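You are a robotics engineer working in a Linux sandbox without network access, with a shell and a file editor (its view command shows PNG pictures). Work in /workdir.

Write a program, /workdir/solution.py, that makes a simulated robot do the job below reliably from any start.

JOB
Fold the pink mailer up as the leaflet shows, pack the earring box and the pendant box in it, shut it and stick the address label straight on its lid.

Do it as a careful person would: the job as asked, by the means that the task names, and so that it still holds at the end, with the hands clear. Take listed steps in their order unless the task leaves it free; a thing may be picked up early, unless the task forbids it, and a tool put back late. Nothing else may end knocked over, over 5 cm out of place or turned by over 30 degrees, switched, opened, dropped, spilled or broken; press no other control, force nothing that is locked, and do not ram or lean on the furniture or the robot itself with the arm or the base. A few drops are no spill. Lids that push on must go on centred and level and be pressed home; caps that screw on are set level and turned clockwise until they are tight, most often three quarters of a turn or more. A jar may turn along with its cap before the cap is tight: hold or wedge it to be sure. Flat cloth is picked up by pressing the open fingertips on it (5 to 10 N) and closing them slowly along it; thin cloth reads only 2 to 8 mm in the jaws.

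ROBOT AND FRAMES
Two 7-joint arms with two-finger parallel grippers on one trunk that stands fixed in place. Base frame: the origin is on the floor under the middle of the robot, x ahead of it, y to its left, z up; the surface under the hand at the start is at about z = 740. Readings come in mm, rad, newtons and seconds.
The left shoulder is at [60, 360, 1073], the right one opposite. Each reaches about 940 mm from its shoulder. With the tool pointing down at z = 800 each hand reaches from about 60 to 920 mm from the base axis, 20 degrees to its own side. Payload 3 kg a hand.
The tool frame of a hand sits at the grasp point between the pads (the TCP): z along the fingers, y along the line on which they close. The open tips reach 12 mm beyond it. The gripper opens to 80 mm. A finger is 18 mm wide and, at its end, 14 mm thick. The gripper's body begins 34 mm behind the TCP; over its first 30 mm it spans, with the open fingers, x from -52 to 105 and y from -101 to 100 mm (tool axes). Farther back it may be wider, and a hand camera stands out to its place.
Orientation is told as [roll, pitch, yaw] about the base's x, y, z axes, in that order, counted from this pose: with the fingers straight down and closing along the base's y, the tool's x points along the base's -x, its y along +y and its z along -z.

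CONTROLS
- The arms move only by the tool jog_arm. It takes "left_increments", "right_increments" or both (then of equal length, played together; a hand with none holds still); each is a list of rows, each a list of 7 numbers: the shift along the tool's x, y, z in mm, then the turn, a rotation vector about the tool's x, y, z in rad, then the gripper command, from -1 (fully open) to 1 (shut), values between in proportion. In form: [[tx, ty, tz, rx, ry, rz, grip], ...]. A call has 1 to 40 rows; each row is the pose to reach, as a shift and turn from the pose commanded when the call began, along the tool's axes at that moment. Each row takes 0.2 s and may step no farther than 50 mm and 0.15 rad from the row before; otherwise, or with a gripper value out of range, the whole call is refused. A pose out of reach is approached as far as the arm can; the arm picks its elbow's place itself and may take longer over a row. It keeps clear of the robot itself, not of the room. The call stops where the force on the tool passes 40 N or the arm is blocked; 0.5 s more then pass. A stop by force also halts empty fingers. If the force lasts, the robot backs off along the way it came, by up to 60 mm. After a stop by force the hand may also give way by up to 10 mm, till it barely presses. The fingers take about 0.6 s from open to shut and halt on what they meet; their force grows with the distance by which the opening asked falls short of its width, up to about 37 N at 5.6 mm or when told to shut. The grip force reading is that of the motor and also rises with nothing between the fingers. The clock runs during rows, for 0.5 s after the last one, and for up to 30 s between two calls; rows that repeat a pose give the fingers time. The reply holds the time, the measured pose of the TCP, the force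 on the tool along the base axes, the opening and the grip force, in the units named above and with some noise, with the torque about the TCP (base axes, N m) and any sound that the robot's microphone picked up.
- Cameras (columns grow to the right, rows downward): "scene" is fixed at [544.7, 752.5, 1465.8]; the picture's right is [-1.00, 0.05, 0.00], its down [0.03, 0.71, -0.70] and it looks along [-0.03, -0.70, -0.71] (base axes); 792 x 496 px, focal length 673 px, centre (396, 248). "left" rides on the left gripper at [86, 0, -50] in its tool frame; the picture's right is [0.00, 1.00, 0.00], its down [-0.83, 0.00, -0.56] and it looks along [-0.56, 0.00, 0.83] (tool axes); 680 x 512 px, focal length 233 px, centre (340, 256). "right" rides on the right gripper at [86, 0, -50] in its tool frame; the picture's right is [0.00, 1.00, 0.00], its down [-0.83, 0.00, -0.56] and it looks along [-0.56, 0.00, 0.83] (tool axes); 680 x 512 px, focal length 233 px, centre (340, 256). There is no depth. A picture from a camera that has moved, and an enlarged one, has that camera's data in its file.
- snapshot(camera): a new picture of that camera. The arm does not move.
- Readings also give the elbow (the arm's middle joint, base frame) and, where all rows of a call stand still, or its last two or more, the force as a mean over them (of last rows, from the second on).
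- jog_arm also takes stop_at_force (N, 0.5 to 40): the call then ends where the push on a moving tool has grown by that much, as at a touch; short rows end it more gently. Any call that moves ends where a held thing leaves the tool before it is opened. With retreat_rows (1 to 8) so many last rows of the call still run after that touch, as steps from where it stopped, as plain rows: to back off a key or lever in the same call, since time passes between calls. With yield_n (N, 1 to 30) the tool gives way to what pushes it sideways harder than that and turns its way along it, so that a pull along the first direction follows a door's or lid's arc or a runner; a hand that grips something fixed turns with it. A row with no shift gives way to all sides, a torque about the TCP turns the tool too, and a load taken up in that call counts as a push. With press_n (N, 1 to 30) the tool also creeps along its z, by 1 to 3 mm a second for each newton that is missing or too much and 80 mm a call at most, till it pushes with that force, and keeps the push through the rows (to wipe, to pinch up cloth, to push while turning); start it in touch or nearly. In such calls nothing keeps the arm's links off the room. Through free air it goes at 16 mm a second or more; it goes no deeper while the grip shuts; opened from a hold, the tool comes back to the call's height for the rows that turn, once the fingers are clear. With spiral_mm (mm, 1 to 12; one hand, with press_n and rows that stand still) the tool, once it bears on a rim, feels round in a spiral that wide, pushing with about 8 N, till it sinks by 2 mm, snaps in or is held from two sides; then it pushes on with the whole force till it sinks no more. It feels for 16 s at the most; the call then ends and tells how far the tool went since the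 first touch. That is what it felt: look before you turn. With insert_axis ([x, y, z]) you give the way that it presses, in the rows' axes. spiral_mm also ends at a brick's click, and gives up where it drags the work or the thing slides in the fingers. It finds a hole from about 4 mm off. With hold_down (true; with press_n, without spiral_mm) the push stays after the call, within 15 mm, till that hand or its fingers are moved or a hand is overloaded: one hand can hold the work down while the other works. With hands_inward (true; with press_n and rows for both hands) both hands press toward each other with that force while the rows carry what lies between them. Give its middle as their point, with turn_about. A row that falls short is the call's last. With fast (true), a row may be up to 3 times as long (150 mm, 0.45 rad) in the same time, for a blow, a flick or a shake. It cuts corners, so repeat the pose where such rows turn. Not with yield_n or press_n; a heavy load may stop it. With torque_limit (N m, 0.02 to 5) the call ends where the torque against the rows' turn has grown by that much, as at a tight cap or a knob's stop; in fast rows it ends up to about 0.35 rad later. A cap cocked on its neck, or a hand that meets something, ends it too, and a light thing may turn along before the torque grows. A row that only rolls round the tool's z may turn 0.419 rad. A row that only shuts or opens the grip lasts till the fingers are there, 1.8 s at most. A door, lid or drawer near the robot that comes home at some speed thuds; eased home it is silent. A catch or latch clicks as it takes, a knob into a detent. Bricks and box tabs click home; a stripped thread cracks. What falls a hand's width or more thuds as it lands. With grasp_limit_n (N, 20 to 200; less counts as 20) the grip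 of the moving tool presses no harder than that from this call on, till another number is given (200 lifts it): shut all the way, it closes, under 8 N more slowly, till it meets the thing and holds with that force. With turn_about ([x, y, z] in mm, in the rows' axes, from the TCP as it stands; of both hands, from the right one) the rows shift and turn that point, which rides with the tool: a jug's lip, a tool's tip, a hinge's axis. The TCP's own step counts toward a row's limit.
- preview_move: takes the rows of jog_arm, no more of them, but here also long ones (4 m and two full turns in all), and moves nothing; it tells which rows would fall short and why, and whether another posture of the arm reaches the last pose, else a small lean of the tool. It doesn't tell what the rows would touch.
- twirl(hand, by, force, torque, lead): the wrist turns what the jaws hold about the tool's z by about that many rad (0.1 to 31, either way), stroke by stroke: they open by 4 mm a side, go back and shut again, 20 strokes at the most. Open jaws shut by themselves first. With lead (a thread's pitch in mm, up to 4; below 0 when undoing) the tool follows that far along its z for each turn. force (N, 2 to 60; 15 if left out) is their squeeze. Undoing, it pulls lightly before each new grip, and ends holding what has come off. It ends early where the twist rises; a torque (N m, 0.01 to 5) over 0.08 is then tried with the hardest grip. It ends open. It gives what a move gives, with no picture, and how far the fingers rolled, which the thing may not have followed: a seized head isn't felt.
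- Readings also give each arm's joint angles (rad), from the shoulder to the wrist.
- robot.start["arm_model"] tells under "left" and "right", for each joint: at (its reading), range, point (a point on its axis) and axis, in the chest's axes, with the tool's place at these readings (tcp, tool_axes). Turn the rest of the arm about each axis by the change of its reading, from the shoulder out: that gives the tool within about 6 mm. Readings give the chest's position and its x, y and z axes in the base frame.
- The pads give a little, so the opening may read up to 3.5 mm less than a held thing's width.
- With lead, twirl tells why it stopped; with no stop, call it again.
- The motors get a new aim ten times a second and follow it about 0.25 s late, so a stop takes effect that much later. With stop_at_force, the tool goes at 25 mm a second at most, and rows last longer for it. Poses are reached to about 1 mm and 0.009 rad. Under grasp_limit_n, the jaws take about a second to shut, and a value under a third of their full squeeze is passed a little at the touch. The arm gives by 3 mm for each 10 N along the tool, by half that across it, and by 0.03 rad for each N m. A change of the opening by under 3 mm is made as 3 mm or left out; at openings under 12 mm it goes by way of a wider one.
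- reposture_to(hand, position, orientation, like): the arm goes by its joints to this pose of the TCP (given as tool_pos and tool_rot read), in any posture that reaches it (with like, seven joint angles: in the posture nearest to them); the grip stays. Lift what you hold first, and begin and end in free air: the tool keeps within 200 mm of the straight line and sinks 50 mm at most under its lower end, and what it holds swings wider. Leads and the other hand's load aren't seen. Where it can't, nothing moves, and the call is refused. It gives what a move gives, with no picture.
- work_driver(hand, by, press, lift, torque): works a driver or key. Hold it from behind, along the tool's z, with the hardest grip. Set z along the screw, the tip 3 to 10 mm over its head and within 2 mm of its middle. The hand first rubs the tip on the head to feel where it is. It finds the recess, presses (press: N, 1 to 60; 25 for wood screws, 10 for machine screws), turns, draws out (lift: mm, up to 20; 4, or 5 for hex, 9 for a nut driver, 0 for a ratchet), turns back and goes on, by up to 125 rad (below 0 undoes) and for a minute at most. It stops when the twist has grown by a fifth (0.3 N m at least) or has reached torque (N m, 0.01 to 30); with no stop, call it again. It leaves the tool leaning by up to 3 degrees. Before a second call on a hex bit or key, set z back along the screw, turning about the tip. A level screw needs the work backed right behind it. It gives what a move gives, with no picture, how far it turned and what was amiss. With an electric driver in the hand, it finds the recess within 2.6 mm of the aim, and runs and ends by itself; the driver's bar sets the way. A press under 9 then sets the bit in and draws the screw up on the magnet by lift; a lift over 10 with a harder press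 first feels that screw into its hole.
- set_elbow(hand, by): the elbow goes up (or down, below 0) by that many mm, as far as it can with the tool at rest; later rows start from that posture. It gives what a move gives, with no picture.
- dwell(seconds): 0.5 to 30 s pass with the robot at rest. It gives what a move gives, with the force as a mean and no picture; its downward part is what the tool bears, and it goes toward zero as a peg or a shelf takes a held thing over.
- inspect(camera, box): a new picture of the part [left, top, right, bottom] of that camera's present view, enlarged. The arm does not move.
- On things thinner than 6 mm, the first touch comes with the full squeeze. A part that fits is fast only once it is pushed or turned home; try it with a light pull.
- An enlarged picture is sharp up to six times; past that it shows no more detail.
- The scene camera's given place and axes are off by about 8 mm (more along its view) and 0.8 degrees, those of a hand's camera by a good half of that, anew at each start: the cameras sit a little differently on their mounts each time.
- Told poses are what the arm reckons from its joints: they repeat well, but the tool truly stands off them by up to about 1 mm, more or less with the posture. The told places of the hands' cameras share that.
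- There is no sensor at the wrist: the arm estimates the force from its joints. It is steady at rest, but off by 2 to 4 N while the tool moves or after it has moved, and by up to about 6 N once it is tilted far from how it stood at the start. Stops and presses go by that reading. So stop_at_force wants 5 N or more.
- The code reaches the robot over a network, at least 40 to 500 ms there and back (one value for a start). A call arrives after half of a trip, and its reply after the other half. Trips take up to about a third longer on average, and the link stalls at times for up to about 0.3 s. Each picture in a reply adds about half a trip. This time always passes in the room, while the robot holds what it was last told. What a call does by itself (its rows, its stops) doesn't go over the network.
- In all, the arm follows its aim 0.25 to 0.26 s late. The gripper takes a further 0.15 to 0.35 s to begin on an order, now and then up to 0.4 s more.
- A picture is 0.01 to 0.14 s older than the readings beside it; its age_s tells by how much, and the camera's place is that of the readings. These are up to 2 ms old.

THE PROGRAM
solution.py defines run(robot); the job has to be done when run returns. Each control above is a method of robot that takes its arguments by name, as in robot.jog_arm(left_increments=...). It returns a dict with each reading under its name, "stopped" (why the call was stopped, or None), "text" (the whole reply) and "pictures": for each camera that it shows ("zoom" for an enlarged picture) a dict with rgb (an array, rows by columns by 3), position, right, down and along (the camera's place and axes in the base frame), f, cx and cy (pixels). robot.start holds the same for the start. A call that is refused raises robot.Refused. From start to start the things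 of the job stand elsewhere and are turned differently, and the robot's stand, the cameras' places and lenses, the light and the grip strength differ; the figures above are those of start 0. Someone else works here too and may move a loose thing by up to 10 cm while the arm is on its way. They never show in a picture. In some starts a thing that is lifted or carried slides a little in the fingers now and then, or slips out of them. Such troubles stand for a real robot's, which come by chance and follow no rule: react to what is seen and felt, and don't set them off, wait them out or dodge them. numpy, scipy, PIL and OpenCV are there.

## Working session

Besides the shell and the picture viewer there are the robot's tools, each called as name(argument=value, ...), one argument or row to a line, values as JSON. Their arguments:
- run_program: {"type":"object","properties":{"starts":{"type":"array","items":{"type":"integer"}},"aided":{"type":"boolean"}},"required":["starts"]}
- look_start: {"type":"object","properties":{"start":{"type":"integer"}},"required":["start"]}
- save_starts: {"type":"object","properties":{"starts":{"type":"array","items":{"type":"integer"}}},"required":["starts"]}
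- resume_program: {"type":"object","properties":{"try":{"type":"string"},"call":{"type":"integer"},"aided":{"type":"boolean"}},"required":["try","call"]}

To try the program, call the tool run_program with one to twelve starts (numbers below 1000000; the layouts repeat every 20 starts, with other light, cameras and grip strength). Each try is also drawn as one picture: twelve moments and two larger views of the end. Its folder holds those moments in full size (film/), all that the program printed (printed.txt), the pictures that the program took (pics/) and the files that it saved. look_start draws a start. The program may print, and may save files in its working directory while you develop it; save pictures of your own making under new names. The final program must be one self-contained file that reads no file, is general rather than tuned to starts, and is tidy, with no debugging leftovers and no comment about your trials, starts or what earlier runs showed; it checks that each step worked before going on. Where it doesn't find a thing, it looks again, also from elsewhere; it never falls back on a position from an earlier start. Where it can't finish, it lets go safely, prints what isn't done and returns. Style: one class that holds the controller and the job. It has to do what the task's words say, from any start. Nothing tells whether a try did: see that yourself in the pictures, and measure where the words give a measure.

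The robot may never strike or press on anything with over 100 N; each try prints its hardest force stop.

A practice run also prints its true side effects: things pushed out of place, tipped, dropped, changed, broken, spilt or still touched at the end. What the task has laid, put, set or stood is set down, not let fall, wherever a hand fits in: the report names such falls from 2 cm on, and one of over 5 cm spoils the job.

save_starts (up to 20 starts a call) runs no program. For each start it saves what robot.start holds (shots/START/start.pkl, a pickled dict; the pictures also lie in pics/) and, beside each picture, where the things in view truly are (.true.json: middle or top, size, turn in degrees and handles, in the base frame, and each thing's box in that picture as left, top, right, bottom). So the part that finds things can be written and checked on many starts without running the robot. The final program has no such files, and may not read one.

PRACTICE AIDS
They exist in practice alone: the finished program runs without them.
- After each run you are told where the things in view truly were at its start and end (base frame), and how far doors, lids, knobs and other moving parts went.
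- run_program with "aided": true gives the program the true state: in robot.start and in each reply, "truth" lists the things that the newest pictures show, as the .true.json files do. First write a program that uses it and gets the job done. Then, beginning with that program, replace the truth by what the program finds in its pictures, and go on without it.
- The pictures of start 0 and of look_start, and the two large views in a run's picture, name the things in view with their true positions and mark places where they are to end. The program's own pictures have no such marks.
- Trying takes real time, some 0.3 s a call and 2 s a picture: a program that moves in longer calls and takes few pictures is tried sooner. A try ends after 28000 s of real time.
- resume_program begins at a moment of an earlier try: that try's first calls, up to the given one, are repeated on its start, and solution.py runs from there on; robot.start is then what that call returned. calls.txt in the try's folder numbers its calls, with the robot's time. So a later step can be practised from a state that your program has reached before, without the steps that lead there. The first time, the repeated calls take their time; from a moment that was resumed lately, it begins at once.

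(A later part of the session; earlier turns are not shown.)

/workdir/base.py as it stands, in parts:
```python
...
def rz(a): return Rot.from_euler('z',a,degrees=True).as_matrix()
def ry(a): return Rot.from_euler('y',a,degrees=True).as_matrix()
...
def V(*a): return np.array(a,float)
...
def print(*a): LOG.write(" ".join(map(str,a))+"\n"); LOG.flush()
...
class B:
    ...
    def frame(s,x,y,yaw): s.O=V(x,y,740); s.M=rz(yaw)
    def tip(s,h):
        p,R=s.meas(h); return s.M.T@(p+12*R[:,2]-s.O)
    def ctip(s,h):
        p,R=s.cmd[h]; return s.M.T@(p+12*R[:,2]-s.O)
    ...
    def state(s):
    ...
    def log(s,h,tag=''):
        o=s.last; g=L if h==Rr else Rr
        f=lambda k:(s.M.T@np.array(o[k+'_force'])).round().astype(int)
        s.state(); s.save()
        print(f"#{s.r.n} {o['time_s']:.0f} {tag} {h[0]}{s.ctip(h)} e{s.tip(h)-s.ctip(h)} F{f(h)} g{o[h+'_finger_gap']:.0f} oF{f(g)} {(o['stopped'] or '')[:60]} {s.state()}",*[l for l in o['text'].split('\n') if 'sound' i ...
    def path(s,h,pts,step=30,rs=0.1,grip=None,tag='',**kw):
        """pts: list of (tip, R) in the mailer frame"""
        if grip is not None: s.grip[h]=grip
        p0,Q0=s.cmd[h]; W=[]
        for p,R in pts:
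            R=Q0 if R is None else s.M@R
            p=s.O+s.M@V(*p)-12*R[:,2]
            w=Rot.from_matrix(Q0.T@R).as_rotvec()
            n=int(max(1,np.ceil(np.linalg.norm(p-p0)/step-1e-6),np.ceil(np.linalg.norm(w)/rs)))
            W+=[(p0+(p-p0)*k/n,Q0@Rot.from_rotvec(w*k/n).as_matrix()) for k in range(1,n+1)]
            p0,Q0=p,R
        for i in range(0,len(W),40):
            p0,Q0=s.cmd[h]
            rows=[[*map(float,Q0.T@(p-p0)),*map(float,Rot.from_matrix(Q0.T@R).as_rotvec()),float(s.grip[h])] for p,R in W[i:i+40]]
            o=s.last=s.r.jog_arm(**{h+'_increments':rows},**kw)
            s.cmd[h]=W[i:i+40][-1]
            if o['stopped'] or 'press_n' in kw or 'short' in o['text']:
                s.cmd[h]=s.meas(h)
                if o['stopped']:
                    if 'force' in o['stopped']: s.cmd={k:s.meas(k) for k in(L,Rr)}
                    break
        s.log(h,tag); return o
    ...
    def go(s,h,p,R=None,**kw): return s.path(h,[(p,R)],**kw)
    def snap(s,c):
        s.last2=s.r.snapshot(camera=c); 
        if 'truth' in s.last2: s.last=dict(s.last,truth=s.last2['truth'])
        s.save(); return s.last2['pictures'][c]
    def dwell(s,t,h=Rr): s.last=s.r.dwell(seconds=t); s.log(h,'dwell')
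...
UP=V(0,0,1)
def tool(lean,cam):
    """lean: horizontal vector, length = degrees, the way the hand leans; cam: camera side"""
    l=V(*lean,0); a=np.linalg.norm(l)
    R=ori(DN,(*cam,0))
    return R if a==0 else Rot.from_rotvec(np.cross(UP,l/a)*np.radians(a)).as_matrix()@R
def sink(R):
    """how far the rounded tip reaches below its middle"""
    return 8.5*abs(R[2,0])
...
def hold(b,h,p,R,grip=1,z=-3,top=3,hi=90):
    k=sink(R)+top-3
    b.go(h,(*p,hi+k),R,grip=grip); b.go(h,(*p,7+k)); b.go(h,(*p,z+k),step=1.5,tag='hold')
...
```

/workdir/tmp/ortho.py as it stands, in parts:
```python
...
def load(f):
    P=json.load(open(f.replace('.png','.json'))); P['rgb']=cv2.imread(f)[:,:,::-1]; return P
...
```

View /workdir/tmp/m.png

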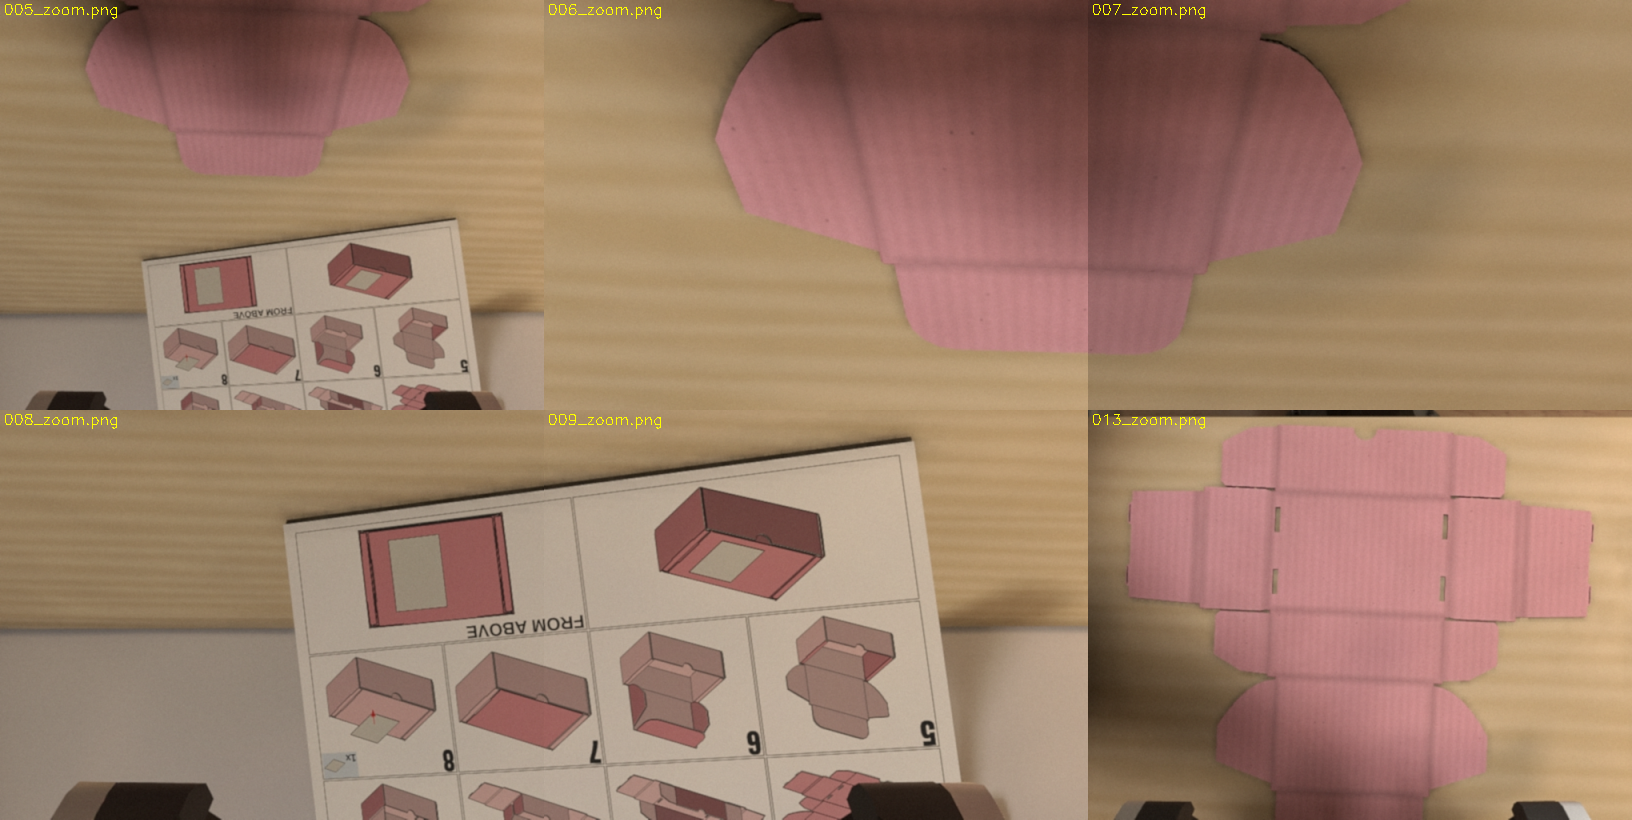

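```bash
cd /workdir; python3 - <<'E'
s=open('base.py').read()
s=s.replace("""        for p,R in pts:
            R=Q0 if R is None else s.M@R
            p=s.O+s.M@V(*p)-12*R[:,2]
            w=Rot""","""        for p,R,*g in pts:
            if g: s.grip[h]=g[0]
            R=Q0 if R is None else s.M@R
            p=s.O+s.M@V(*p)-12*R[:,2]
            w=Rot""")
s=s.replace("Q0@Rot.from_rotvec(w*k/n).as_matrix()) for k in range(1,n+1)]","Q0@Rot.from_rotvec(w*k/n).as_matrix(),s.grip[h]) for k in range(1,n+1)]")
s=s.replace("float(s.grip[h])] for p,R in W[i:i+40]]","float(g)] for p,R,g in W[i:i+40]]")
s=s.replace("s.cmd[h]=W[i:i+40][-1]","s.cmd[h]=W[i:i+40][-1][:2]")
s+='''
G=lambda gap: 1-gap/40
cosd=lambda a: np.cos(np.radians(a)); sind=lambda a: np.sin(np.radians(a))
def park(b,h):
    t=b.ctip(h); sg=-1 if h==L else 1
    b.path(h,[((t[0],t[1],max(t[2],150)),None),((sg*260,0,230),None)],step=45)
def curl(b,h,H,n,r,cam,beta=55,press=3,over=3,hi=60,wait=3,split=False):
    H=V(*H,0); n=V(*n,0); dp=r+3-94
    def pose(a,g,lift=0):
        return H+n*(dp+(g/2+14)*cosd(a))+UP*(3+lift+(g/2+14)*sind(a)),tool(-n[:2]*a,cam),G(g)
    a0=-1.8
    b.path(h,[pose(a0,80,hi)]); b.path(h,[pose(a0,80,5)]); b.path(h,[pose(a0,80,-press)],step=1.5,tag='press')
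    g=77-over
    b.path(h,[pose(a0,g,-press)]*3,step=2,tag='close')
    pts=[]
    for be in np.r_[1,2.5,5,np.arange(8,beta+.1,3)]:
        E=V(r*cosd(be)-dp,r*sind(be)-3); a=np.degrees(np.arctan2(E[1],E[0])); want=np.linalg.norm(E)-14-over
        if want<g-1.6: g-=3.2
        pts.append(pose(a,g,-press))
    if split:
        for i in range(0,len(pts),4):
            b.snap(h); b.path(h,pts[i:i+4],tag='curl')
    else: b.path(h,pts,tag='curl')
    b.dwell(wait,h); b.snap(h); b.log(h,'held')
    b.path(h,[pose(a,80,-press)]*2+[pose(a,80,15),pose(a,80,hi)],tag='off')
'''
open('base.py','w').write(s)
E
cat > /tmp/x.py <<'E'
def run(robot):
    b=B(robot); b.frame(478,-8,-92.5)
    b.go(Rr,(150,120,200),ry(0)@tool((0,0),(0,-1)))
    curl(b,L,(-147.3,0),(-1,0),63,(0,-1),split=True)
    b.snap(Rr); b.snap('scene'); b.dwell(3,L)
E
./mk
```

```text
(no output)
```

run_program(
  starts=[17],
  aided=true,
)

```text
start 17: the program ran to its end; ended at 25 s after 21 calls; force stops 0; side effects: none; picture: runs/027_start17/film.png
truly, at the start (base frame, mm): pink mailer middle [478.0, -8.0, 741.0], turned -93.0 degrees; earring box middle [499.0, 317.0, 760.0], turned -87.0 degrees; pink mailer inside top [482.0, -8.0, 743.0], turned -93.0 degrees; pendant box middle [609.0, 323.0, 760.0], turned -87.0 degrees; address label middle [530.0, -325.0, 815.0], turned -87.0 degrees; order board middle [559.0, 320.0, 745.0], turned -87.0 degrees; label feeder middle [573.0, -323.0, 777.0], turned -87.0 degrees; pink mailer right lid wing middle [642.0, -110.0, 741.0], turned to 0.0 degrees (shut 90.0, open 0.0); pink mailer right back ear middle [557.0, -115.0, 741.0], turned to 0.0 degrees (shut 90.0, open 0.0); pink mailer left inner wall middle [486.0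, 173.0, 741.0], turned to 0.0 degrees (shut 90.0, open 0.0); pink mailer right inner wall middle [470.0, -189.0, 741.0], turned to 0.0 degrees (shut 90.0, open 0.0); pink mailer right wall top middle [472.0, -156.0, 741.0], turned to 0.0 degrees (shut 90.0, open 0.0); pink mailer right outer wall middle [473.0, -122.0, 741.0], turned to -0.0 degrees (shut 90.0, open 0.0); pink mailer lid middle [645.0, -15.0, 741.0], turned to -0.0 degrees (shut 90.0, open 0.0); pink mailer left wall top middle [485.0, 140.0, 741.0], turned to 0.0 degrees (shut 90.0, open 0.0); pink mailer back wall middle [563.0, -12.0, 741.0], turned to -0.0 degrees (shut 90.0, open 0.0)
truly, at the end (base frame, mm): pink mailer middle [479.0, -14.0, 742.0], turned -92.0 degrees; earring box middle [499.0, 317.0, 760.0], turned -87.0 degrees; pink mailer inside top [483.0, -14.0, 743.0], turned -92.0 degrees; pendant box middle [609.0, 323.0, 760.0], turned -87.0 degrees; address label middle [530.0, -325.0, 815.0], turned -87.0 degrees; pink mailer left wall top middle [485.0, 134.0, 742.0], turned to 0.5 degrees (shut 90.0, open 0.0); pink mailer left inner wall middle [486.0, 167.0, 742.0], turned to 0.7 degrees (shut 90.0, open 0.0); pink mailer left outer wall middle [484.0, 100.0, 742.0], turned to -0.0 degrees (shut 90.0, open 0.0); pink mailer left front ear middle [400.0, 93.0, 742.0], turned to 0.0 degrees (shut 90.0, open 0.0); pink mailer left back ear middle [566.0, 86.0, 742.0], turned to 0.1 degrees (shut 90.0, open 0.0); pink mailer left lid wing middle [650.0, 74.0, 742.0], turned to 0.0 degrees (shut 90.0, open 0.0); pink mailer front wall middle [395.0, -10.0, 742.0], turned to 0.0 degrees (shut 90.0, open 0.0); pink mailer back wall middle [563.0, -17.0, 742.0], turned to -0.0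 degrees (shut 90.0, open 0.0); order board middle [559.0, 320.0, 745.0], turned -87.0 degrees; pink mailer right back ear middle [558.0, -121.0, 742.0], turned to 0.0 degrees (shut 90.0, open 0.0); pink mailer right lid wing middle [643.0, -115.0, 742.0], turned to 0.0 degrees (shut 90.0, open 0.0)
truly, parts that move: pink mailer right lid wing turns from 90 (shut) to 0 (open) degrees: 0 at the start, 0 to 0 on the way, 0 at the end; pink mailer right back ear turns from 90 (shut) to 0 (open) degrees: 0 at the start, 0 to 0 on the way, 0 at the end; pink mailer left inner wall turns from 90 (shut) to 0 (open) degrees: 0 at the start, -0.1 to 3 on the way, 0.7 at the end; pink mailer right inner wall turns from 90 (shut) to 0 (open) degrees: 0 at the start, 0 to 0 on the way, 0 at the end; pink mailer right wall top turns from 90 (shut) to 0 (open) degrees: 0 at the start, 0 to 0 on the way, 0 at the end; pink mailer right outer wall turns from 90 (shut) to 0 (open) degrees: -0 at the start, -0 to -0 on the way, -0 at the end; pink mailer lid turns from 90 (shut) to 0 (open) degrees: -0 at the start, -0 to -0 on the way, -0 at the end; pink mailer left wall top turns from 90 (shut) to 0 (open) degrees: 0 at the start, 0 to 3.4 on the way, 0.5 at the end
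```

```bash
cd /workdir; ./lg
```

```text
/workdir/runs/027_start17/
#1 1 r[150. 120. 200.] e[ 0. -0.4 0.7] F[-1 0 0] g80 oF[ 0 -1 2] M=478,-8,741,-93,0
#2 4 l[-173.3 0. 61.3] e[-0.1 0.3 0.3] F[ 0 -1 1] g80 oF[-1 0 0] M=478,-8,741,-93,0
#3 5 l[-173.3 0. 6.3] e[ 0.1 0.3 -0.3] F[1 0 3] g80 oF[-1 0 0] M=478,-8,741,-93,0
#4 7 press l[-173.3 0. -1.7] e[-0. 0.3 3.6] F[-2 -4 10] g80 oF[-1 0 0] M=478,-8,741,-93,0
#5 8 close l[-170.3 -0. -1.6] e[-2.1 1.4 3.3] F[-6 -2 10] g75 oF[-1 0 0] M=479,-9,741,-93,0
#7 10 curl l[-170.2 0. 3.2] e[0.5 1.1 2.5] F[-2 -3 5] g74 oF[0 0 0] M=479,-11,742,-93,0 liw=3 lwt=3
#9 12 curl l[-167.6 -0. 10.3] e[0.4 0.9 2.3] F[-3 0 5] g71 oF[0 0 0] M=479,-11,741,-93,0 liw=1
#11 13 curl l[-165.6 -0. 17.3] e[0.5 1.1 2.4] F[-1 -1 5] g71 oF[0 0 0] M=479,-11,741,-93,0 liw=1
#13 15 curl l[-161.1 0. 23.2] e[0.5 0.9 1.9] F[-3 -1 8] g67 oF[0 0 0] M=479,-11,741,-93,0 liw=1
#15 16 curl l[-156.8 0. 26.9] e[0. 1. 2.1] F[-4 1 7] g63 oF[0 0 0] M=478,-10,741,-93,0 liw=1
#16 19 dwell l[-156.8 0. 26.9] e[0.1 0.9 2.2] F[-2 1 7] g64 oF[0 0 0] M=478,-10,741,-93,0 liw=1
#17 19 held l[-156.8 0. 26.9] e[0.1 0.9 2.2] F[-2 1 7] g64 oF[0 0 0] M=478,-10,741,-93,0 liw=1
#18 21 off l[-163.2 -0. 94.5] e[-0.1 0.2 -0.5] F[-1 -1 -1] g80 oF[0 1 0] M=479,-14,742,-92,0 liw=1
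#21 25 dwell l[-163.2 -0. 94.5] e[0. 0.1 0.1] F[ 0 -1 0] g80 oF[0 1 0] M=479,-14,742,-92,0 liw=1
```

```bash
cd /workdir; cat > tmp/lay.py <<'E'
import json,glob,numpy as np,cv2
def rect(t):
    a=np.radians(t['yaw']);c=np.array(t['centre'][:2]);e=np.array([np.cos(a),np.sin(a)]);f=np.array([-e[1],e[0]])
    return np.array([c+i*e*t['size'][0]/2+j*f*t['size'][1]/2 for i,j in((1,1),(1,-1),(-1,-1),(-1,1))])
half=[(0,-116),(80,-116),(105,-112.5),(131,-100),(131,-60),(83,-57),(144,-56),(144,-52),(210,-49),(210,49),(144,52),(144,56),(83,57),(131,60),(131,100),(105,112.5),(80,116),(73,120),(105,136),(125,166),(125,199),(73,218),(68,221),(68,260),(50,275),(0,275)]
out=np.array(half+[(-u,v) for u,v in half[::-1]],float)
M=np.full((4*300,5*400,3),255,np.uint8)
for n in range(20):
    T={}
    for f in glob.glob(f'shots/{n}/pics/*.true.json'):
        for t in json.load(open(f))['things']: T[t['name']]=t
    im=M[n//5*300:n//5*300+300,n%5*400:n%5*400+400]
    px=lambda P:np.c_[200-P[:,1]*.45,290-(P[:,0]-250)*.45].round().astype(np.int32)
    for k,c in(('order board',(0,120,0)),('label feeder',(0,0,0)),('address label',(200,0,0)),('earring box',(200,200,0)),('pendant box',(200,0,200))):
        if k in T: cv2.polylines(im,[px(rect(T[k]))],True,c)
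    t=T['pink mailer'];a=np.radians(t['yaw']);R=np.array([[np.cos(a),-np.sin(a)],[np.sin(a),np.cos(a)]])
    cv2.polylines(im,[px(out@R.T+t['centre'][:2])],True,(0,0,255))
    cv2.polylines(im,[px(np.array([[350,440],[350,-440]]))],False,(150,150,150))
    cv2.putText(im,str(n),(5,20),0,.6,(0,0,0))
    F=rect(T['label feeder']);Bd=rect(T['order board'])
    print(n,t['centre'][:2],t['yaw'],'feeder xmin %.0f ymax %.0f'%(F[:,0].min(),F[:,1].max()),'label xmin %.0f'%(rect(T['address label'])[:,0].min() if 'address label' in T else 0),'board xmin %.0f ymin %.0f'%(Bd[:,0].min(),Bd[:,1].min()))
cv2.imwrite('tmp/m.png',M)
E
python3 tmp/lay.py
```

```text
0 [499.0, -15.0] -111.0 feeder xmin 464 ymax -234 label xmin 455 board xmin 414 ymin 233
1 [489.0, -33.0] -53.0 feeder xmin 485 ymax -258 label xmin 472 board xmin 419 ymin 227
2 [476.0, -40.0] -73.0 feeder xmin 506 ymax -232 label xmin 497 board xmin 422 ymin 248
3 [493.0, -17.0] -85.0 feeder xmin 487 ymax -208 label xmin 480 board xmin 428 ymin 244
4 [515.0, -1.0] -78.0 feeder xmin 524 ymax -247 label xmin 513 board xmin 435 ymin 194
5 [474.0, -27.0] -89.0 feeder xmin 522 ymax -217 label xmin 516 board xmin 416 ymin 209
6 [486.0, 5.0] -65.0 feeder xmin 460 ymax -241 label xmin 442 board xmin 412 ymin 228
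7 [491.0, -16.0] -67.0 feeder xmin 505 ymax -228 label xmin 489 board xmin 441 ymin 236
8 [494.0, 24.0] -63.0 feeder xmin 540 ymax -238 label xmin 520 board xmin 427 ymin 229
9 [504.0, 39.0] -77.0 feeder xmin 456 ymax -236 label xmin 445 board xmin 424 ymin 272
10 [487.0, -14.0] -85.0 feeder xmin 495 ymax -231 label xmin 478 board xmin 434 ymin 235
11 [511.0, 27.0] -109.0 feeder xmin 509 ymax -260 label xmin 494 board xmin 382 ymin 240
12 [473.0, -28.0] -69.0 feeder xmin 518 ymax -215 label xmin 509 board xmin 455 ymin 224
13 [505.0, 15.0] -96.0 feeder xmin 460 ymax -229 label xmin 454 board xmin 454 ymin 258
14 [511.0, -32.0] -104.0 feeder xmin 513 ymax -245 label xmin 494 board xmin 423 ymin 252Traceback (most recent call last):
  File "/workdir/tmp/lay.py", line 20, in <module>
    F=rect(T['label feeder']);Bd=rect(T['order board'])
                                      ~^^^^^^^^^^^^^^^
KeyError: 'order board'
```

View /workdir/tmp/m.png

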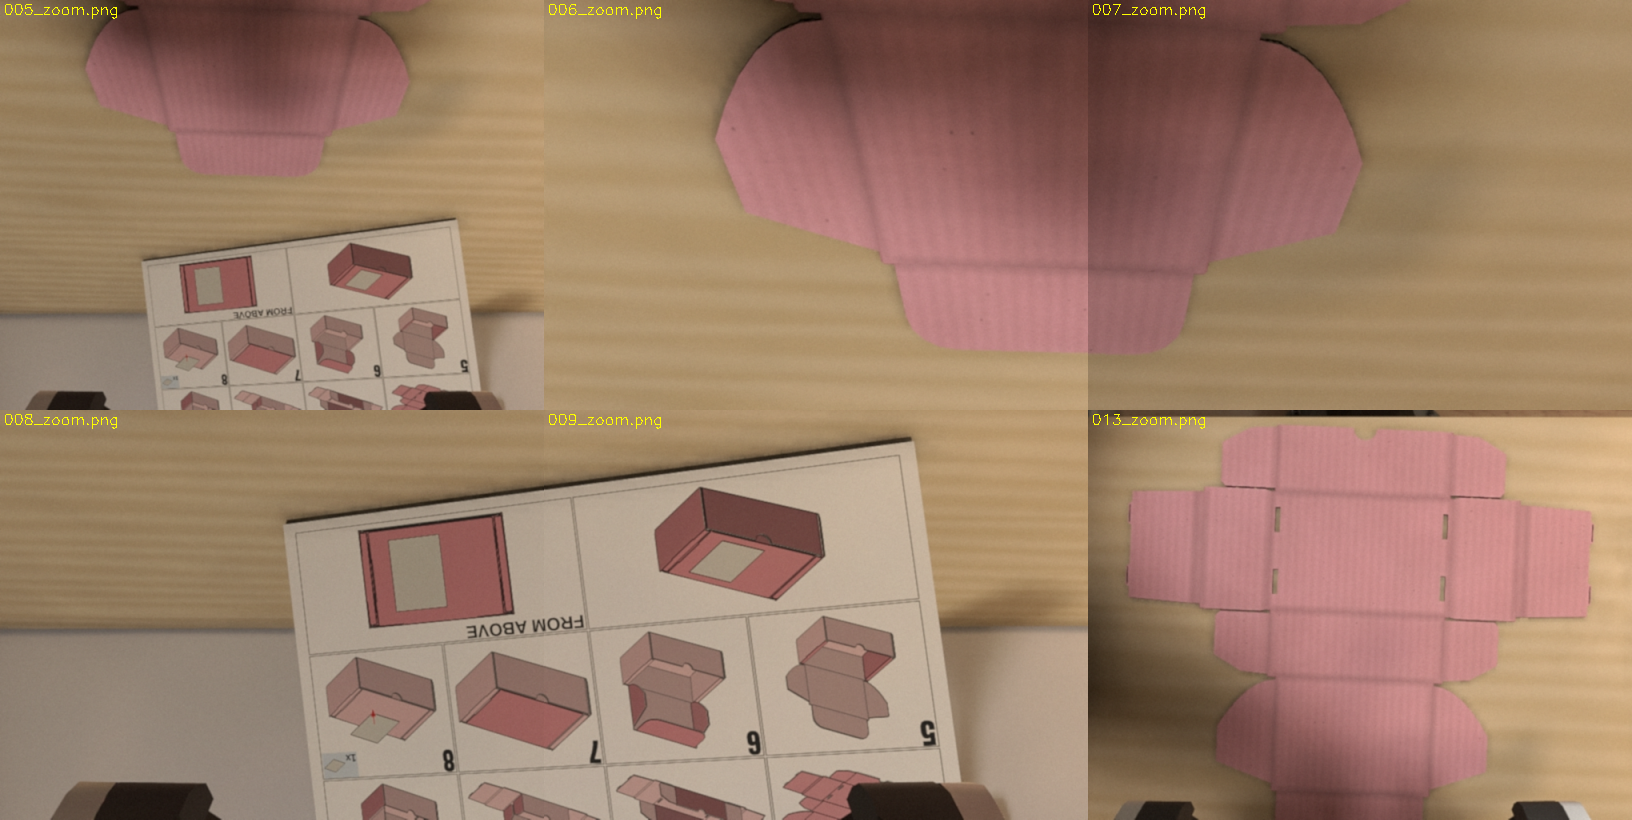

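```bash
cd /workdir; sed -i "s/Bd=rect(T\['order board'\])/Bd=rect(T.get('order board',T['label feeder']))/" tmp/lay.py; python3 tmp/lay.py | tail -5
```

```text
11 [511.0, 27.0] -109.0 feeder xmin 509 ymax -260 label xmin 494 board xmin 382 ymin 240
12 [473.0, -28.0] -69.0 feeder xmin 518 ymax -215 label xmin 509 board xmin 455 ymin 224
13 [505.0, 15.0] -96.0 feeder xmin 460 ymax -229 label xmin 454 board xmin 454 ymin 258
14 [511.0, -32.0] -104.0 feeder xmin 513 ymax -245 label xmin 494 board xmin 423 ymin 252
15 [510.0, -30.0] -100.0 feeder xmin 528 ymax -249 label xmin 514 board xmin 528 ymin -395Traceback (most recent call last):
  File "/workdir/tmp/lay.py", line 20, in <module>
    F=rect(T['label feeder']);Bd=rect(T.get('order board',T['label feeder']))
           ~^^^^^^^^^^^^^^^^
KeyError: 'label feeder'
```

View /workdir/tmp/m.png

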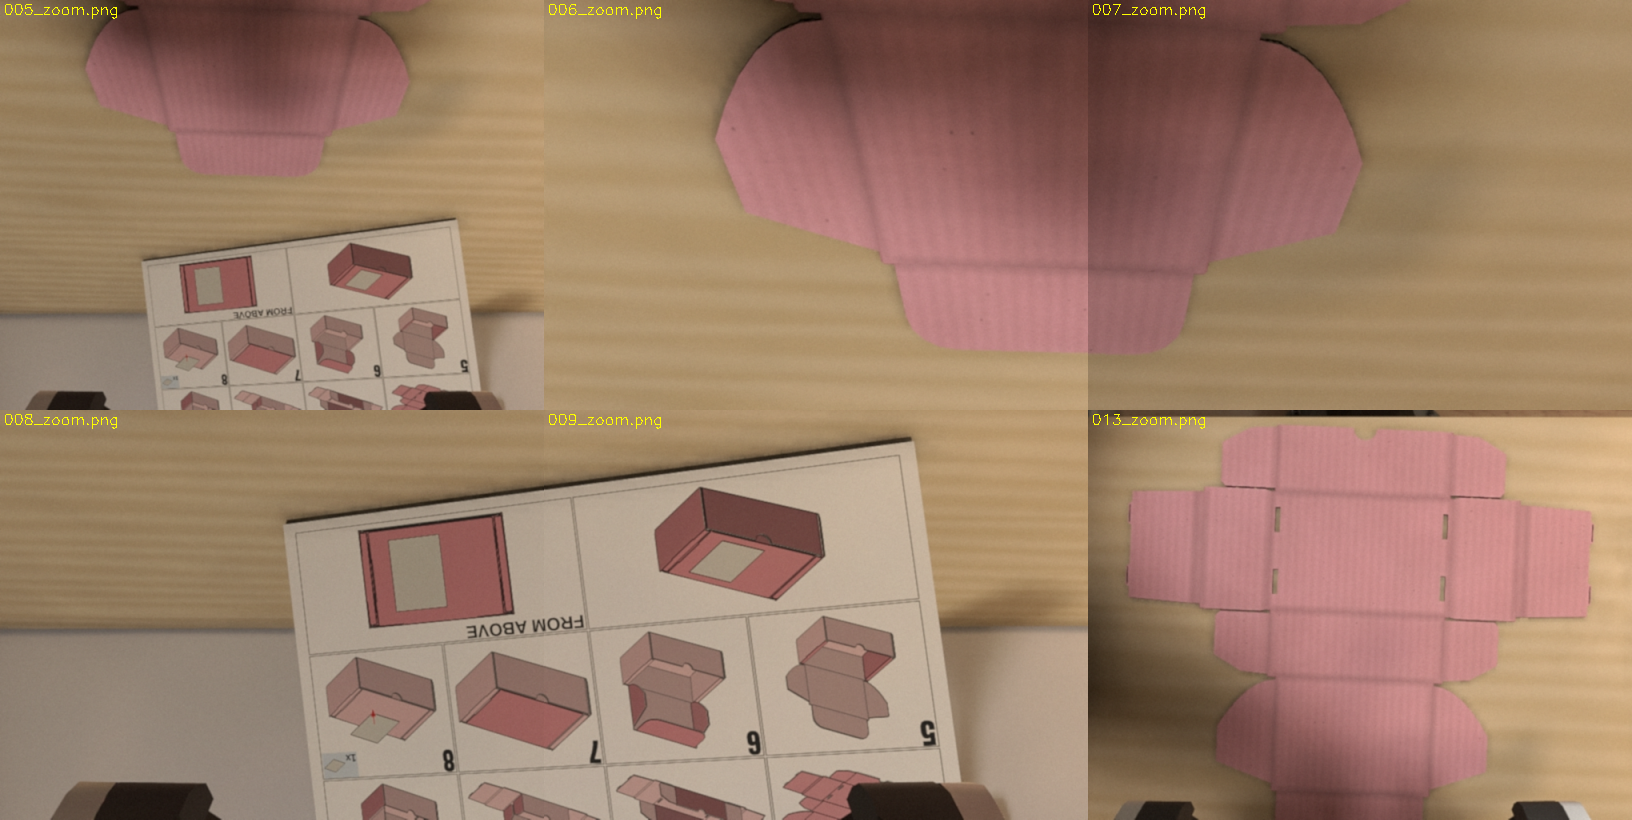

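```bash
cd /workdir; sed -i "s/^    F=rect(T\['label feeder'\]).*/    if 'label feeder' not in T or 'order board' not in T: continue\n    F=rect(T['label feeder']);Bd=rect(T['order board'])/" tmp/lay.py; sed -i "s#cv2.imwrite('tmp/m.png',M)#cv2.imwrite('tmp/lay.png',cv2.resize(M,None,fx=.7,fy=.7,interpolation=cv2.INTER_AREA))#" tmp/lay.py; python3 tmp/lay.py | tail -3; ls -la tmp/lay.png
```

```text
14 [511.0, -32.0] -104.0 feeder xmin 513 ymax -245 label xmin 494 board xmin 423 ymin 252
17 [478.0, -8.0] -93.0 feeder xmin 511 ymax -260 label xmin 488 board xmin 436 ymin 254
19 [487.0, 14.0] -93.0 feeder xmin 482 ymax -229 label xmin 466 board xmin 421 ymin 231
-rw-r--r-- 1 agent agent 162540 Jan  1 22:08 tmp/lay.png
```

View /workdir/tmp/lay.png

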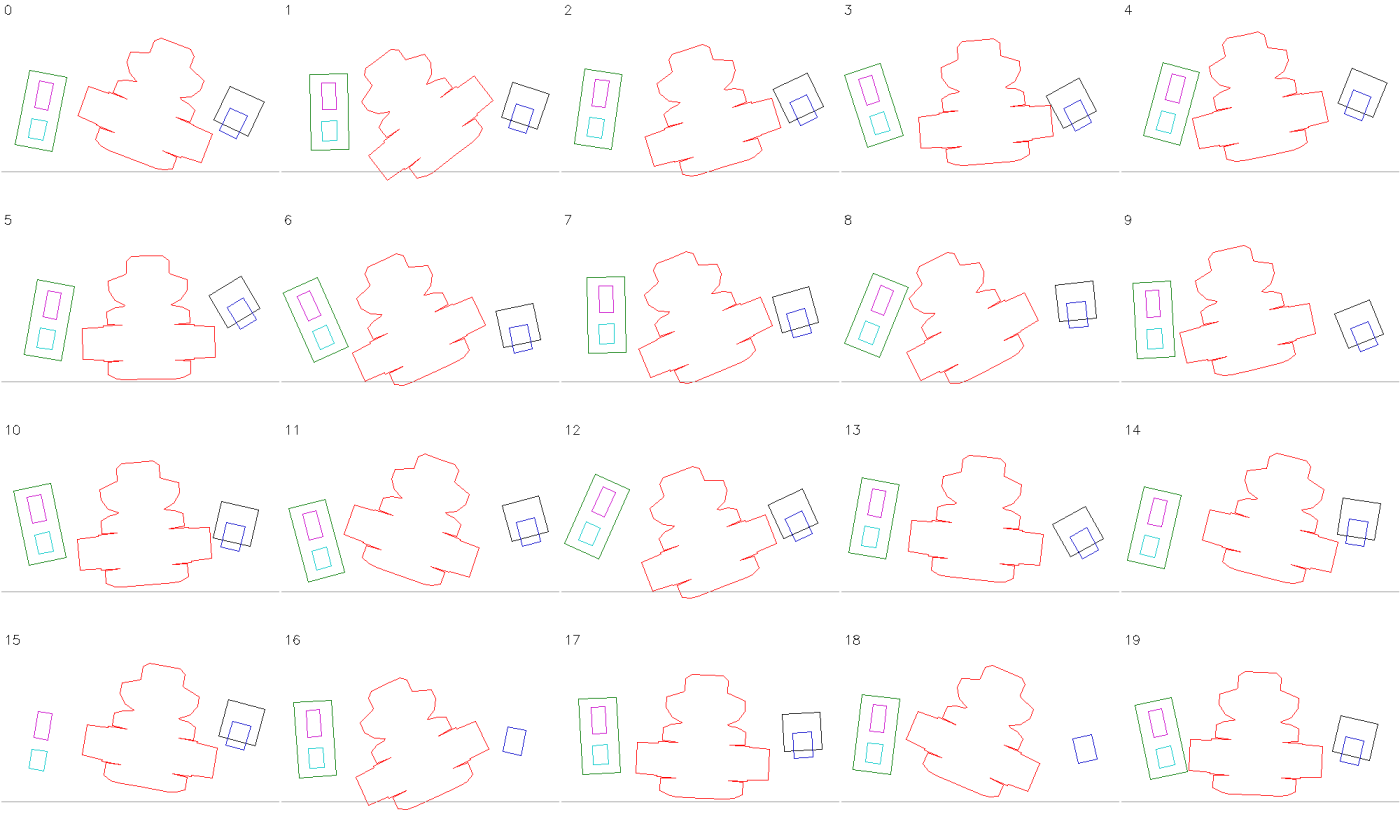

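```bash
cd /workdir; python3 - <<'E'
s=open('base.py').read()
s=s[:s.index('def curl(')]
s+='''
def retrue(b,h=L):
    """take the frame from the truth"""
    b.snap(h); b.state(); t=b.th['pink mailer']; b.frame(t['centre'][0],t['centre'][1],t['yaw'])
def drag(b,h,x,y,yaw):
    R=tool((0,0),(0,-1))
    hold(b,h,(0,20),R,grip=-1,z=-1.5)
    O0,a0=b.O.copy(),np.degrees(np.arctan2(b.M[1,0],b.M[0,0])); M0=b.M.copy()
    n=int(max(np.hypot(x-O0[0],y-O0[1])/5,abs(yaw-a0)/1.5))+1; pts=[]
    for k in np.arange(1,n+1)/n:
        O=O0+(V(x,y,740)-O0)*k; M=rz(a0+(yaw-a0)*k)
        pts.append((M0.T@(O+M@V(0,20,-1.5)-O0),M0.T@M@R))
    b.path(h,pts,tag='drag'); b.frame(x,y,yaw)
    b.go(h,(0,20,12),step=4)
def back(n,cam,lean=2,side=0):
    """closed hand whose finger's back meets an edge with outward normal n"""
    n=V(*n,0); R=Rot.from_rotvec(np.cross(UP,-n)*np.radians(lean)).as_matrix()@tool(V(*cam)*side,cam)
    return R,n*13+UP*(13*sind(lean)+sink(R))
def lift(b,h,H,n,r,cam,a1,c=2.3,pre=2,side=0,hi=50,split=0):
    R,off=back(n,cam,side=side); H=V(*H,0); n=V(*n,0); at=lambda d,z: H+n*d+UP*z+off
    b.go(h,at(r+6,hi),R,grip=1); b.go(h,at(r+6,5)); b.go(h,at(r+6,-.5),step=2)
    d=r-pre
    for k in range(5):
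        b.go(h,at(d,-.5),step=2,tag='catch')
        e=(b.tip(h)-b.ctip(h))@n
        if e>pre-.6: break
        d-=max(1,pre-e)
    r0=d+e; print('edge at',r0)
    pts=[]
    for a in np.r_[1.5,3,5,7.5,np.arange(10,a1+.1,3)]:
        q=V(cosd(a),sind(a)); k=pre*max(0,1-a/60)
        p=((r0-k)*q-V(0,c) if a<90 else (r0-c)*q)+V(q[1],-q[0])*1.5+V(0,1.5)
        p[1]+=c-1.5*(1-q[0])-.5 if a<10 else 0
        pts.append((at(*p),None))
    for i in range(0,len(pts),split or 99):
        b.path(h,pts[i:i+(split or 99)],tag='lift')
        if split: b.snap(h)
    return at
'''
open('base.py','w').write(s)
E
cat > /tmp/x.py <<'E'
def run(robot):
    b=B(robot); b.frame(478,-8,-92.5)
    b.go(L,(-250,-60,230),tool((0,0),(0,-1)))
    drag(b,Rr,400,-20,-90); b.snap(L); b.log(L)
    retrue(b,Rr)
    hold(b,Rr,(20,0),tool((0,0),(0,-1)),grip=-1,hi=12)
    at=lift(b,L,(-147.3,0),(-1,0),63,(0,-1),76,split=5)
    b.dwell(4,L); t=b.ctip(L); b.go(L,t+V(-45,0,10),step=6); b.snap(L); b.dwell(3,L); b.snap('scene')
E
./mk
```

```text
(no output)
```

run_program(
  starts=[17],
  aided=true,
)

```text
start 17: the program ran to its end; ended at 42 s after 32 calls; force stops 0; side effects: order box is still touched; picture: runs/028_start17/film.png
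truly, at the start (base frame, mm): pink mailer middle [478.0, -8.0, 741.0], turned -93.0 degrees; earring box middle [499.0, 317.0, 760.0], turned -87.0 degrees; pink mailer inside top [482.0, -8.0, 743.0], turned -93.0 degrees; pendant box middle [609.0, 323.0, 760.0], turned -87.0 degrees; address label middle [530.0, -325.0, 815.0], turned -87.0 degrees; order board middle [559.0, 320.0, 745.0], turned -87.0 degrees; label feeder middle [573.0, -323.0, 777.0], turned -87.0 degrees; pink mailer right lid wing middle [642.0, -110.0, 741.0], turned to 0.0 degrees (shut 90.0, open 0.0); pink mailer right back ear middle [557.0, -115.0, 741.0], turned to 0.0 degrees (shut 90.0, open 0.0); pink mailer left inner wall middle [486.0, 173.0, 741.0], turned to 0.0 degrees (shut 90.0, open 0.0); pink mailer right inner wall middle [470.0, -189.0, 741.0], turned to 0.0 degrees (shut 90.0, open 0.0); pink mailer right wall top middle [472.0, -156.0, 741.0], turned to 0.0 degrees (shut 90.0, open 0.0); pink mailer right outer wall middle [473.0, -122.0, 741.0], turned to -0.0 degrees (shut 90.0, open 0.0); pink mailer lid middle [645.0, -15.0, 741.0], turned to -0.0 degrees (shut 90.0, open 0.0); pink mailer left wall top middle [485.0, 140.0, 741.0], turned to 0.0 degrees (shut 90.0, open 0.0); pink mailer back wall middle [563.0, -12.0, 741.0], turned to -0.0 degrees (shut 90.0, open 0.0)
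truly, at the end (base frame, mm): pink mailer middle [419.0, -16.0, 741.0], turned -91.0 degrees; earring box middle [499.0, 317.0, 760.0], turned -87.0 degrees; pink mailer inside top [423.0, -16.0, 743.0], turned -91.0 degrees; pendant box middle [609.0, 323.0, 760.0], turned -87.0 degrees; address label middle [530.0, -325.0, 815.0], turned -87.0 degrees; pink mailer left inner wall middle [423.0, 161.0, 758.0], turned to 24.7 degrees (shut 90.0, open 0.0); pink mailer back wall middle [504.0, -18.0, 741.0], turned to 0.0 degrees (shut 90.0, open 0.0); pink mailer front wall middle [335.0, -14.0, 742.0], turned to 0.0 degrees (shut 90.0, open 0.0); pink mailer right outer wall middle [416.0, -130.0, 742.0], turned to 0.0 degrees (shut 90.0, open 0.0); pink mailer left wall top middle [422.0, 132.0, 742.0], turned to 7.2 degrees (shut 90.0, open 0.0); pink mailer right back ear middle [500.0, -121.0, 742.0], turned to 0.0 degrees (shut 90.0, open 0.0); pink mailer right front ear middle [333.0, -118.0, 742.0], turned to 0.0 degrees (shut 90.0, open 0.0); pink mailer right wall top middle [416.0, -164.0, 742.0], turned to 0.0 degrees (shut 90.0, open 0.0); pink mailer left outer wall middle [422.0, 98.0, 742.0], turned to 0.0 degrees (shut 90.0, open 0.0); pink mailer left back ear middle [504.0, 86.0, 742.0], turned to 0.1 degrees (shut 90.0, open 0.0); pink mailer left front ear middle [338.0, 90.0, 742.0], turned to 0.0 degrees (shut 90.0, open 0.0)
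truly, parts that move: pink mailer right lid wing turns from 90 (shut) to 0 (open) degrees: 0 at the start, 0 to 0 on the way, 0 at the end; pink mailer right back ear turns from 90 (shut) to 0 (open) degrees: 0 at the start, 0 to 0 on the way, 0 at the end; pink mailer left inner wall turns from 90 (shut) to 0 (open) degrees: 0 at the start, 0 to 49.5 on the way, 24.7 at the end; pink mailer right inner wall turns from 90 (shut) to 0 (open) degrees: 0 at the start, 0 to 0 on the way, 0 at the end; pink mailer right wall top turns from 90 (shut) to 0 (open) degrees: 0 at the start, 0 to 0 on the way, 0 at the end; pink mailer right outer wall turns from 90 (shut) to 0 (open) degrees: -0 at the start, -0 to -0 on the way, 0 at the end; pink mailer lid turns from 90 (shut) to 0 (open) degrees: -0 at the start, -0 to -0 on the way, 0 at the end; pink mailer left wall top turns from 90 (shut) to 0 (open) degrees: 0 at the start, 0 to 22.3 on the way, 7.2 at the end
```

```bash
cd /workdir; ./lg
```

```text
/workdir/runs/028_start17/
#1 2 l[-250. -60. 230.] e[-0.3 0.1 -0.3] F[-2 -2 2] g80 oF[ 0 -1 0] M=478,-8,741,-93,0
#2 5 r[ 0. 20. 90.] e[ 0.5 0.1 -0.2] F[0 0 0] g80 oF[ 0 -2 0] M=478,-8,741,-93,0
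#3 6 r[-0. 20. 7.] e[-0.7 -0.2 0.2] F[2 0 1] g80 oF[-1 -3 2] M=478,-8,741,-93,0
#4 8 hold r[-0. 20. -1.5] e[-0.2 0.1 4.6] F[ 4 -2 10] g80 oF[-1 -2 2] M=478,-8,741,-93,0
#5 11 drag r[ 14.5 -57.4 -1.5] e[-0.3 2.3 4.7] F[0 3 7] g80 oF[-1 -3 1] M=419,-14,742,-91,0
#6 13 r[ 0. 20. 12.] e[0.7 0.4 0.4] F[0 0 0] g80 oF[-1 -3 1] M=418,-14,742,-91,0
#7 13 l[-264.4 29. 230. ] e[-0.1 0.3 -0.1] F[-1 -3 1] g80 oF[0 0 0] M=418,-14,742,-91,0
#9 14 r[20. 0. 12.] e[-0.1 -0.5 0.2] F[0 0 0] g80 oF[ 0 -3 1] M=418,-14,742,-91,0
#10 14 r[20. 0. 7.] e[-0. -0.1 0.7] F[0 0 1] g80 oF[ 0 -2 1] M=418,-14,742,-91,0
#11 16 hold r[20. 0. -3.] e[-0.3 0.3 5.9] F[ 5 -5 16] g80 oF[ 0 -2 1] M=418,-14,741,-91,0
#12 18 l[-229.3 -0. 50.5] e[ 0.4 -0.6 -0.4] F[ 1 -1 1] g0 oF[ 4 -5 16] M=418,-14,741,-91,0
#13 19 l[-229.3 -0. 5.5] e[-0.3 0. -0. ] F[-1 -3 3] g0 oF[ 3 -5 16] M=418,-14,741,-91,0
#14 21 l[-229.3 -0. -0. ] e[ 0.4 -0.3 0.7] F[-1 -2 3] g0 oF[ 4 -4 16] M=418,-14,741,-91,0
#15 22 catch l[-221.3 0. -0. ] e[-2. 0.1 0.6] F[-7 -1 7] g0 oF[ 4 -4 16] M=418,-14,741,-91,0
edge at 62.991763652221096
#16 24 lift l[-221. -0. 8.8] e[-1.9 0.1 -0.4] F[-6 -1 -1] g0 oF[ 5 -4 16] M=418,-14,741,-91,0 liw=2 low=1 lwt=2
#18 25 lift l[-217. -0. 24.4] e[-1.8 0.4 0.2] F[-6 -1 1] g0 oF[ 5 -4 16] M=418,-15,741,-91,0 liw=9 low=2 lwt=9
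#20 27 lift l[-209. -0. 38.6] e[-1.4 0.2 0.2] F[-7 -2 3] g0 oF[ 5 -4 16] M=418,-15,741,-91,0 liw=17 lwt=20
#22 29 lift l[-197.6 -0. 50.3] e[-1.1 0.1 1.1] F[-5 -2 2] g0 oF[ 5 -4 16] M=418,-15,741,-91,0 liw=32 lwt=22
#24 30 lift l[-183.3 -0. 58.3] e[-2.9 -0.1 -0. ] F[-11 -2 1] g0 oF[ 6 -4 16] M=418,-15,741,-91,0 liw=45 lwt=22
#26 31 lift l[-177. -0. 60.4] e[-4.6 0.4 -0.8] F[-18 -2 2] g0 oF[11 -4 18] M=419,-16,741,-91,0 liw=49 lwt=22
#28 36 dwell l[-177. -0. 60.4] e[-4.5 0.4 -0.8] F[-18 -2 2] g0 oF[11 -4 18] M=419,-16,741,-91,0 liw=50 lwt=22
#29 38 l[-222. -0. 70.4] e[ 0. 0.3 -0.1] F[ 2 -2 0] g0 oF[ 4 -1 15] M=419,-16,741,-91,0 liw=25 lwt=7
#31 42 dwell l[-222. -0. 70.4] e[ 0. 0. -0.] F[ 2 -3 0] g0 oF[ 4 -2 15] M=419,-16,741,-91,0 liw=25 lwt=7
```

```bash
cd /workdir
python3 - <<'E'
s=open('base.py').read()
s=s[:s.index('def drag(')]
s+='''
def drag(b,h,x,y,yaw,speed=5,z=-1.5,hi=90):
    R=tool((0,0),(0,-1))
    hold(b,h,(0,20),R,grip=-1,z=z,hi=hi)
    O0,a0=b.O.copy(),np.degrees(np.arctan2(b.M[1,0],b.M[0,0])); M0=b.M.copy()
    n=int(max(np.hypot(x-O0[0],y-O0[1])/speed,abs(yaw-a0)/speed*3))+1; pts=[]
    for k in np.arange(1,n+1)/n:
        O=O0+(V(x,y,740)-O0)*k; M=rz(a0+(yaw-a0)*k)
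        pts.append((M0.T@(O+M@V(0,20,z)-O0),M0.T@M@R))
    b.path(h,pts,tag='drag'); b.frame(x,y,yaw)
    b.go(h,(0,20,12),step=4)
def back(n,cam,lean=2,side=0):
    """closed hand whose finger's back meets an edge with outward normal n"""
    n=V(*n,0); R=Rot.from_rotvec(np.cross(UP,-n)*np.radians(lean)).as_matrix()@tool(V(*cam)*side,cam)
    return R,n*13+UP*(13*sind(lean)+sink(R))
def lift(b,h,H,n,r,cam,a1,c=2,pre=2,side=0,hi=50,split=0,relief=0):
    R,off=back(n,cam,side=side); H=V(*H,0); n=V(*n,0); at=lambda d,z: H+n*d+UP*z+off
    z0=1.5-c
    b.go(h,at(r+6,hi),R,grip=1); b.go(h,at(r+6,5)); b.go(h,at(r+6,z0),step=2)
    d=r-pre
    for k in range(5):
        b.go(h,at(d,z0),step=2,tag='catch')
        e=(b.tip(h)-b.ctip(h))@n
        if e>pre-.6: break
        d-=max(1,pre-e)
    r0=d+e; print('edge at',r0)
    def pt(a):
        q=V(cosd(a),sind(a)); k=pre*max(0,1-a/50)-relief*min(a,90)/90
        p=((r0-k)*q-V(0,c) if a<90 else (r0-k-c)*q)+V(q[1],-q[0])*1.5+V(0,1.5)
        p[1]+=1.5*max(0,1-a/30)
        return at(*p),None
    pts=[pt(a) for a in np.r_[1.5,3,5,7.5,np.linspace(10,a1,int((a1-10)/3.5)+1)]]
    for i in range(0,len(pts),split or 99):
        b.path(h,pts[i:i+(split or 99)],tag='lift')
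        if split: b.snap(h)
    return pt
'''
open('base.py','w').write(s)
E
cat > /tmp/x.py <<'E'
def run(robot):
    b=B(robot); b.frame(478,-8,-92.5)
    b.go(L,(-250,-60,230),tool((0,0),(0,-1)))
    drag(b,Rr,400,-10,-90,speed=12); retrue(b,Rr); b.log(Rr)
    drag(b,Rr,400,-10,-90,speed=2,hi=12); retrue(b,Rr); b.log(Rr)
    hold(b,Rr,(45,56),tool((20,0),(1,0)),grip=G(50),z=-4.5,hi=30)
    pt=lift(b,L,(-25,-54.4),(0,-1),61.6,(-1,0),140,c=10,side=15,split=8)
    b.dwell(8,L); b.path(L,[pt(a) for a in range(135,69,-5)]); b.snap(L); b.dwell(3,L); b.snap('scene'); b.dwell(10,L)
E
./mk
```

```text
(no output)
```

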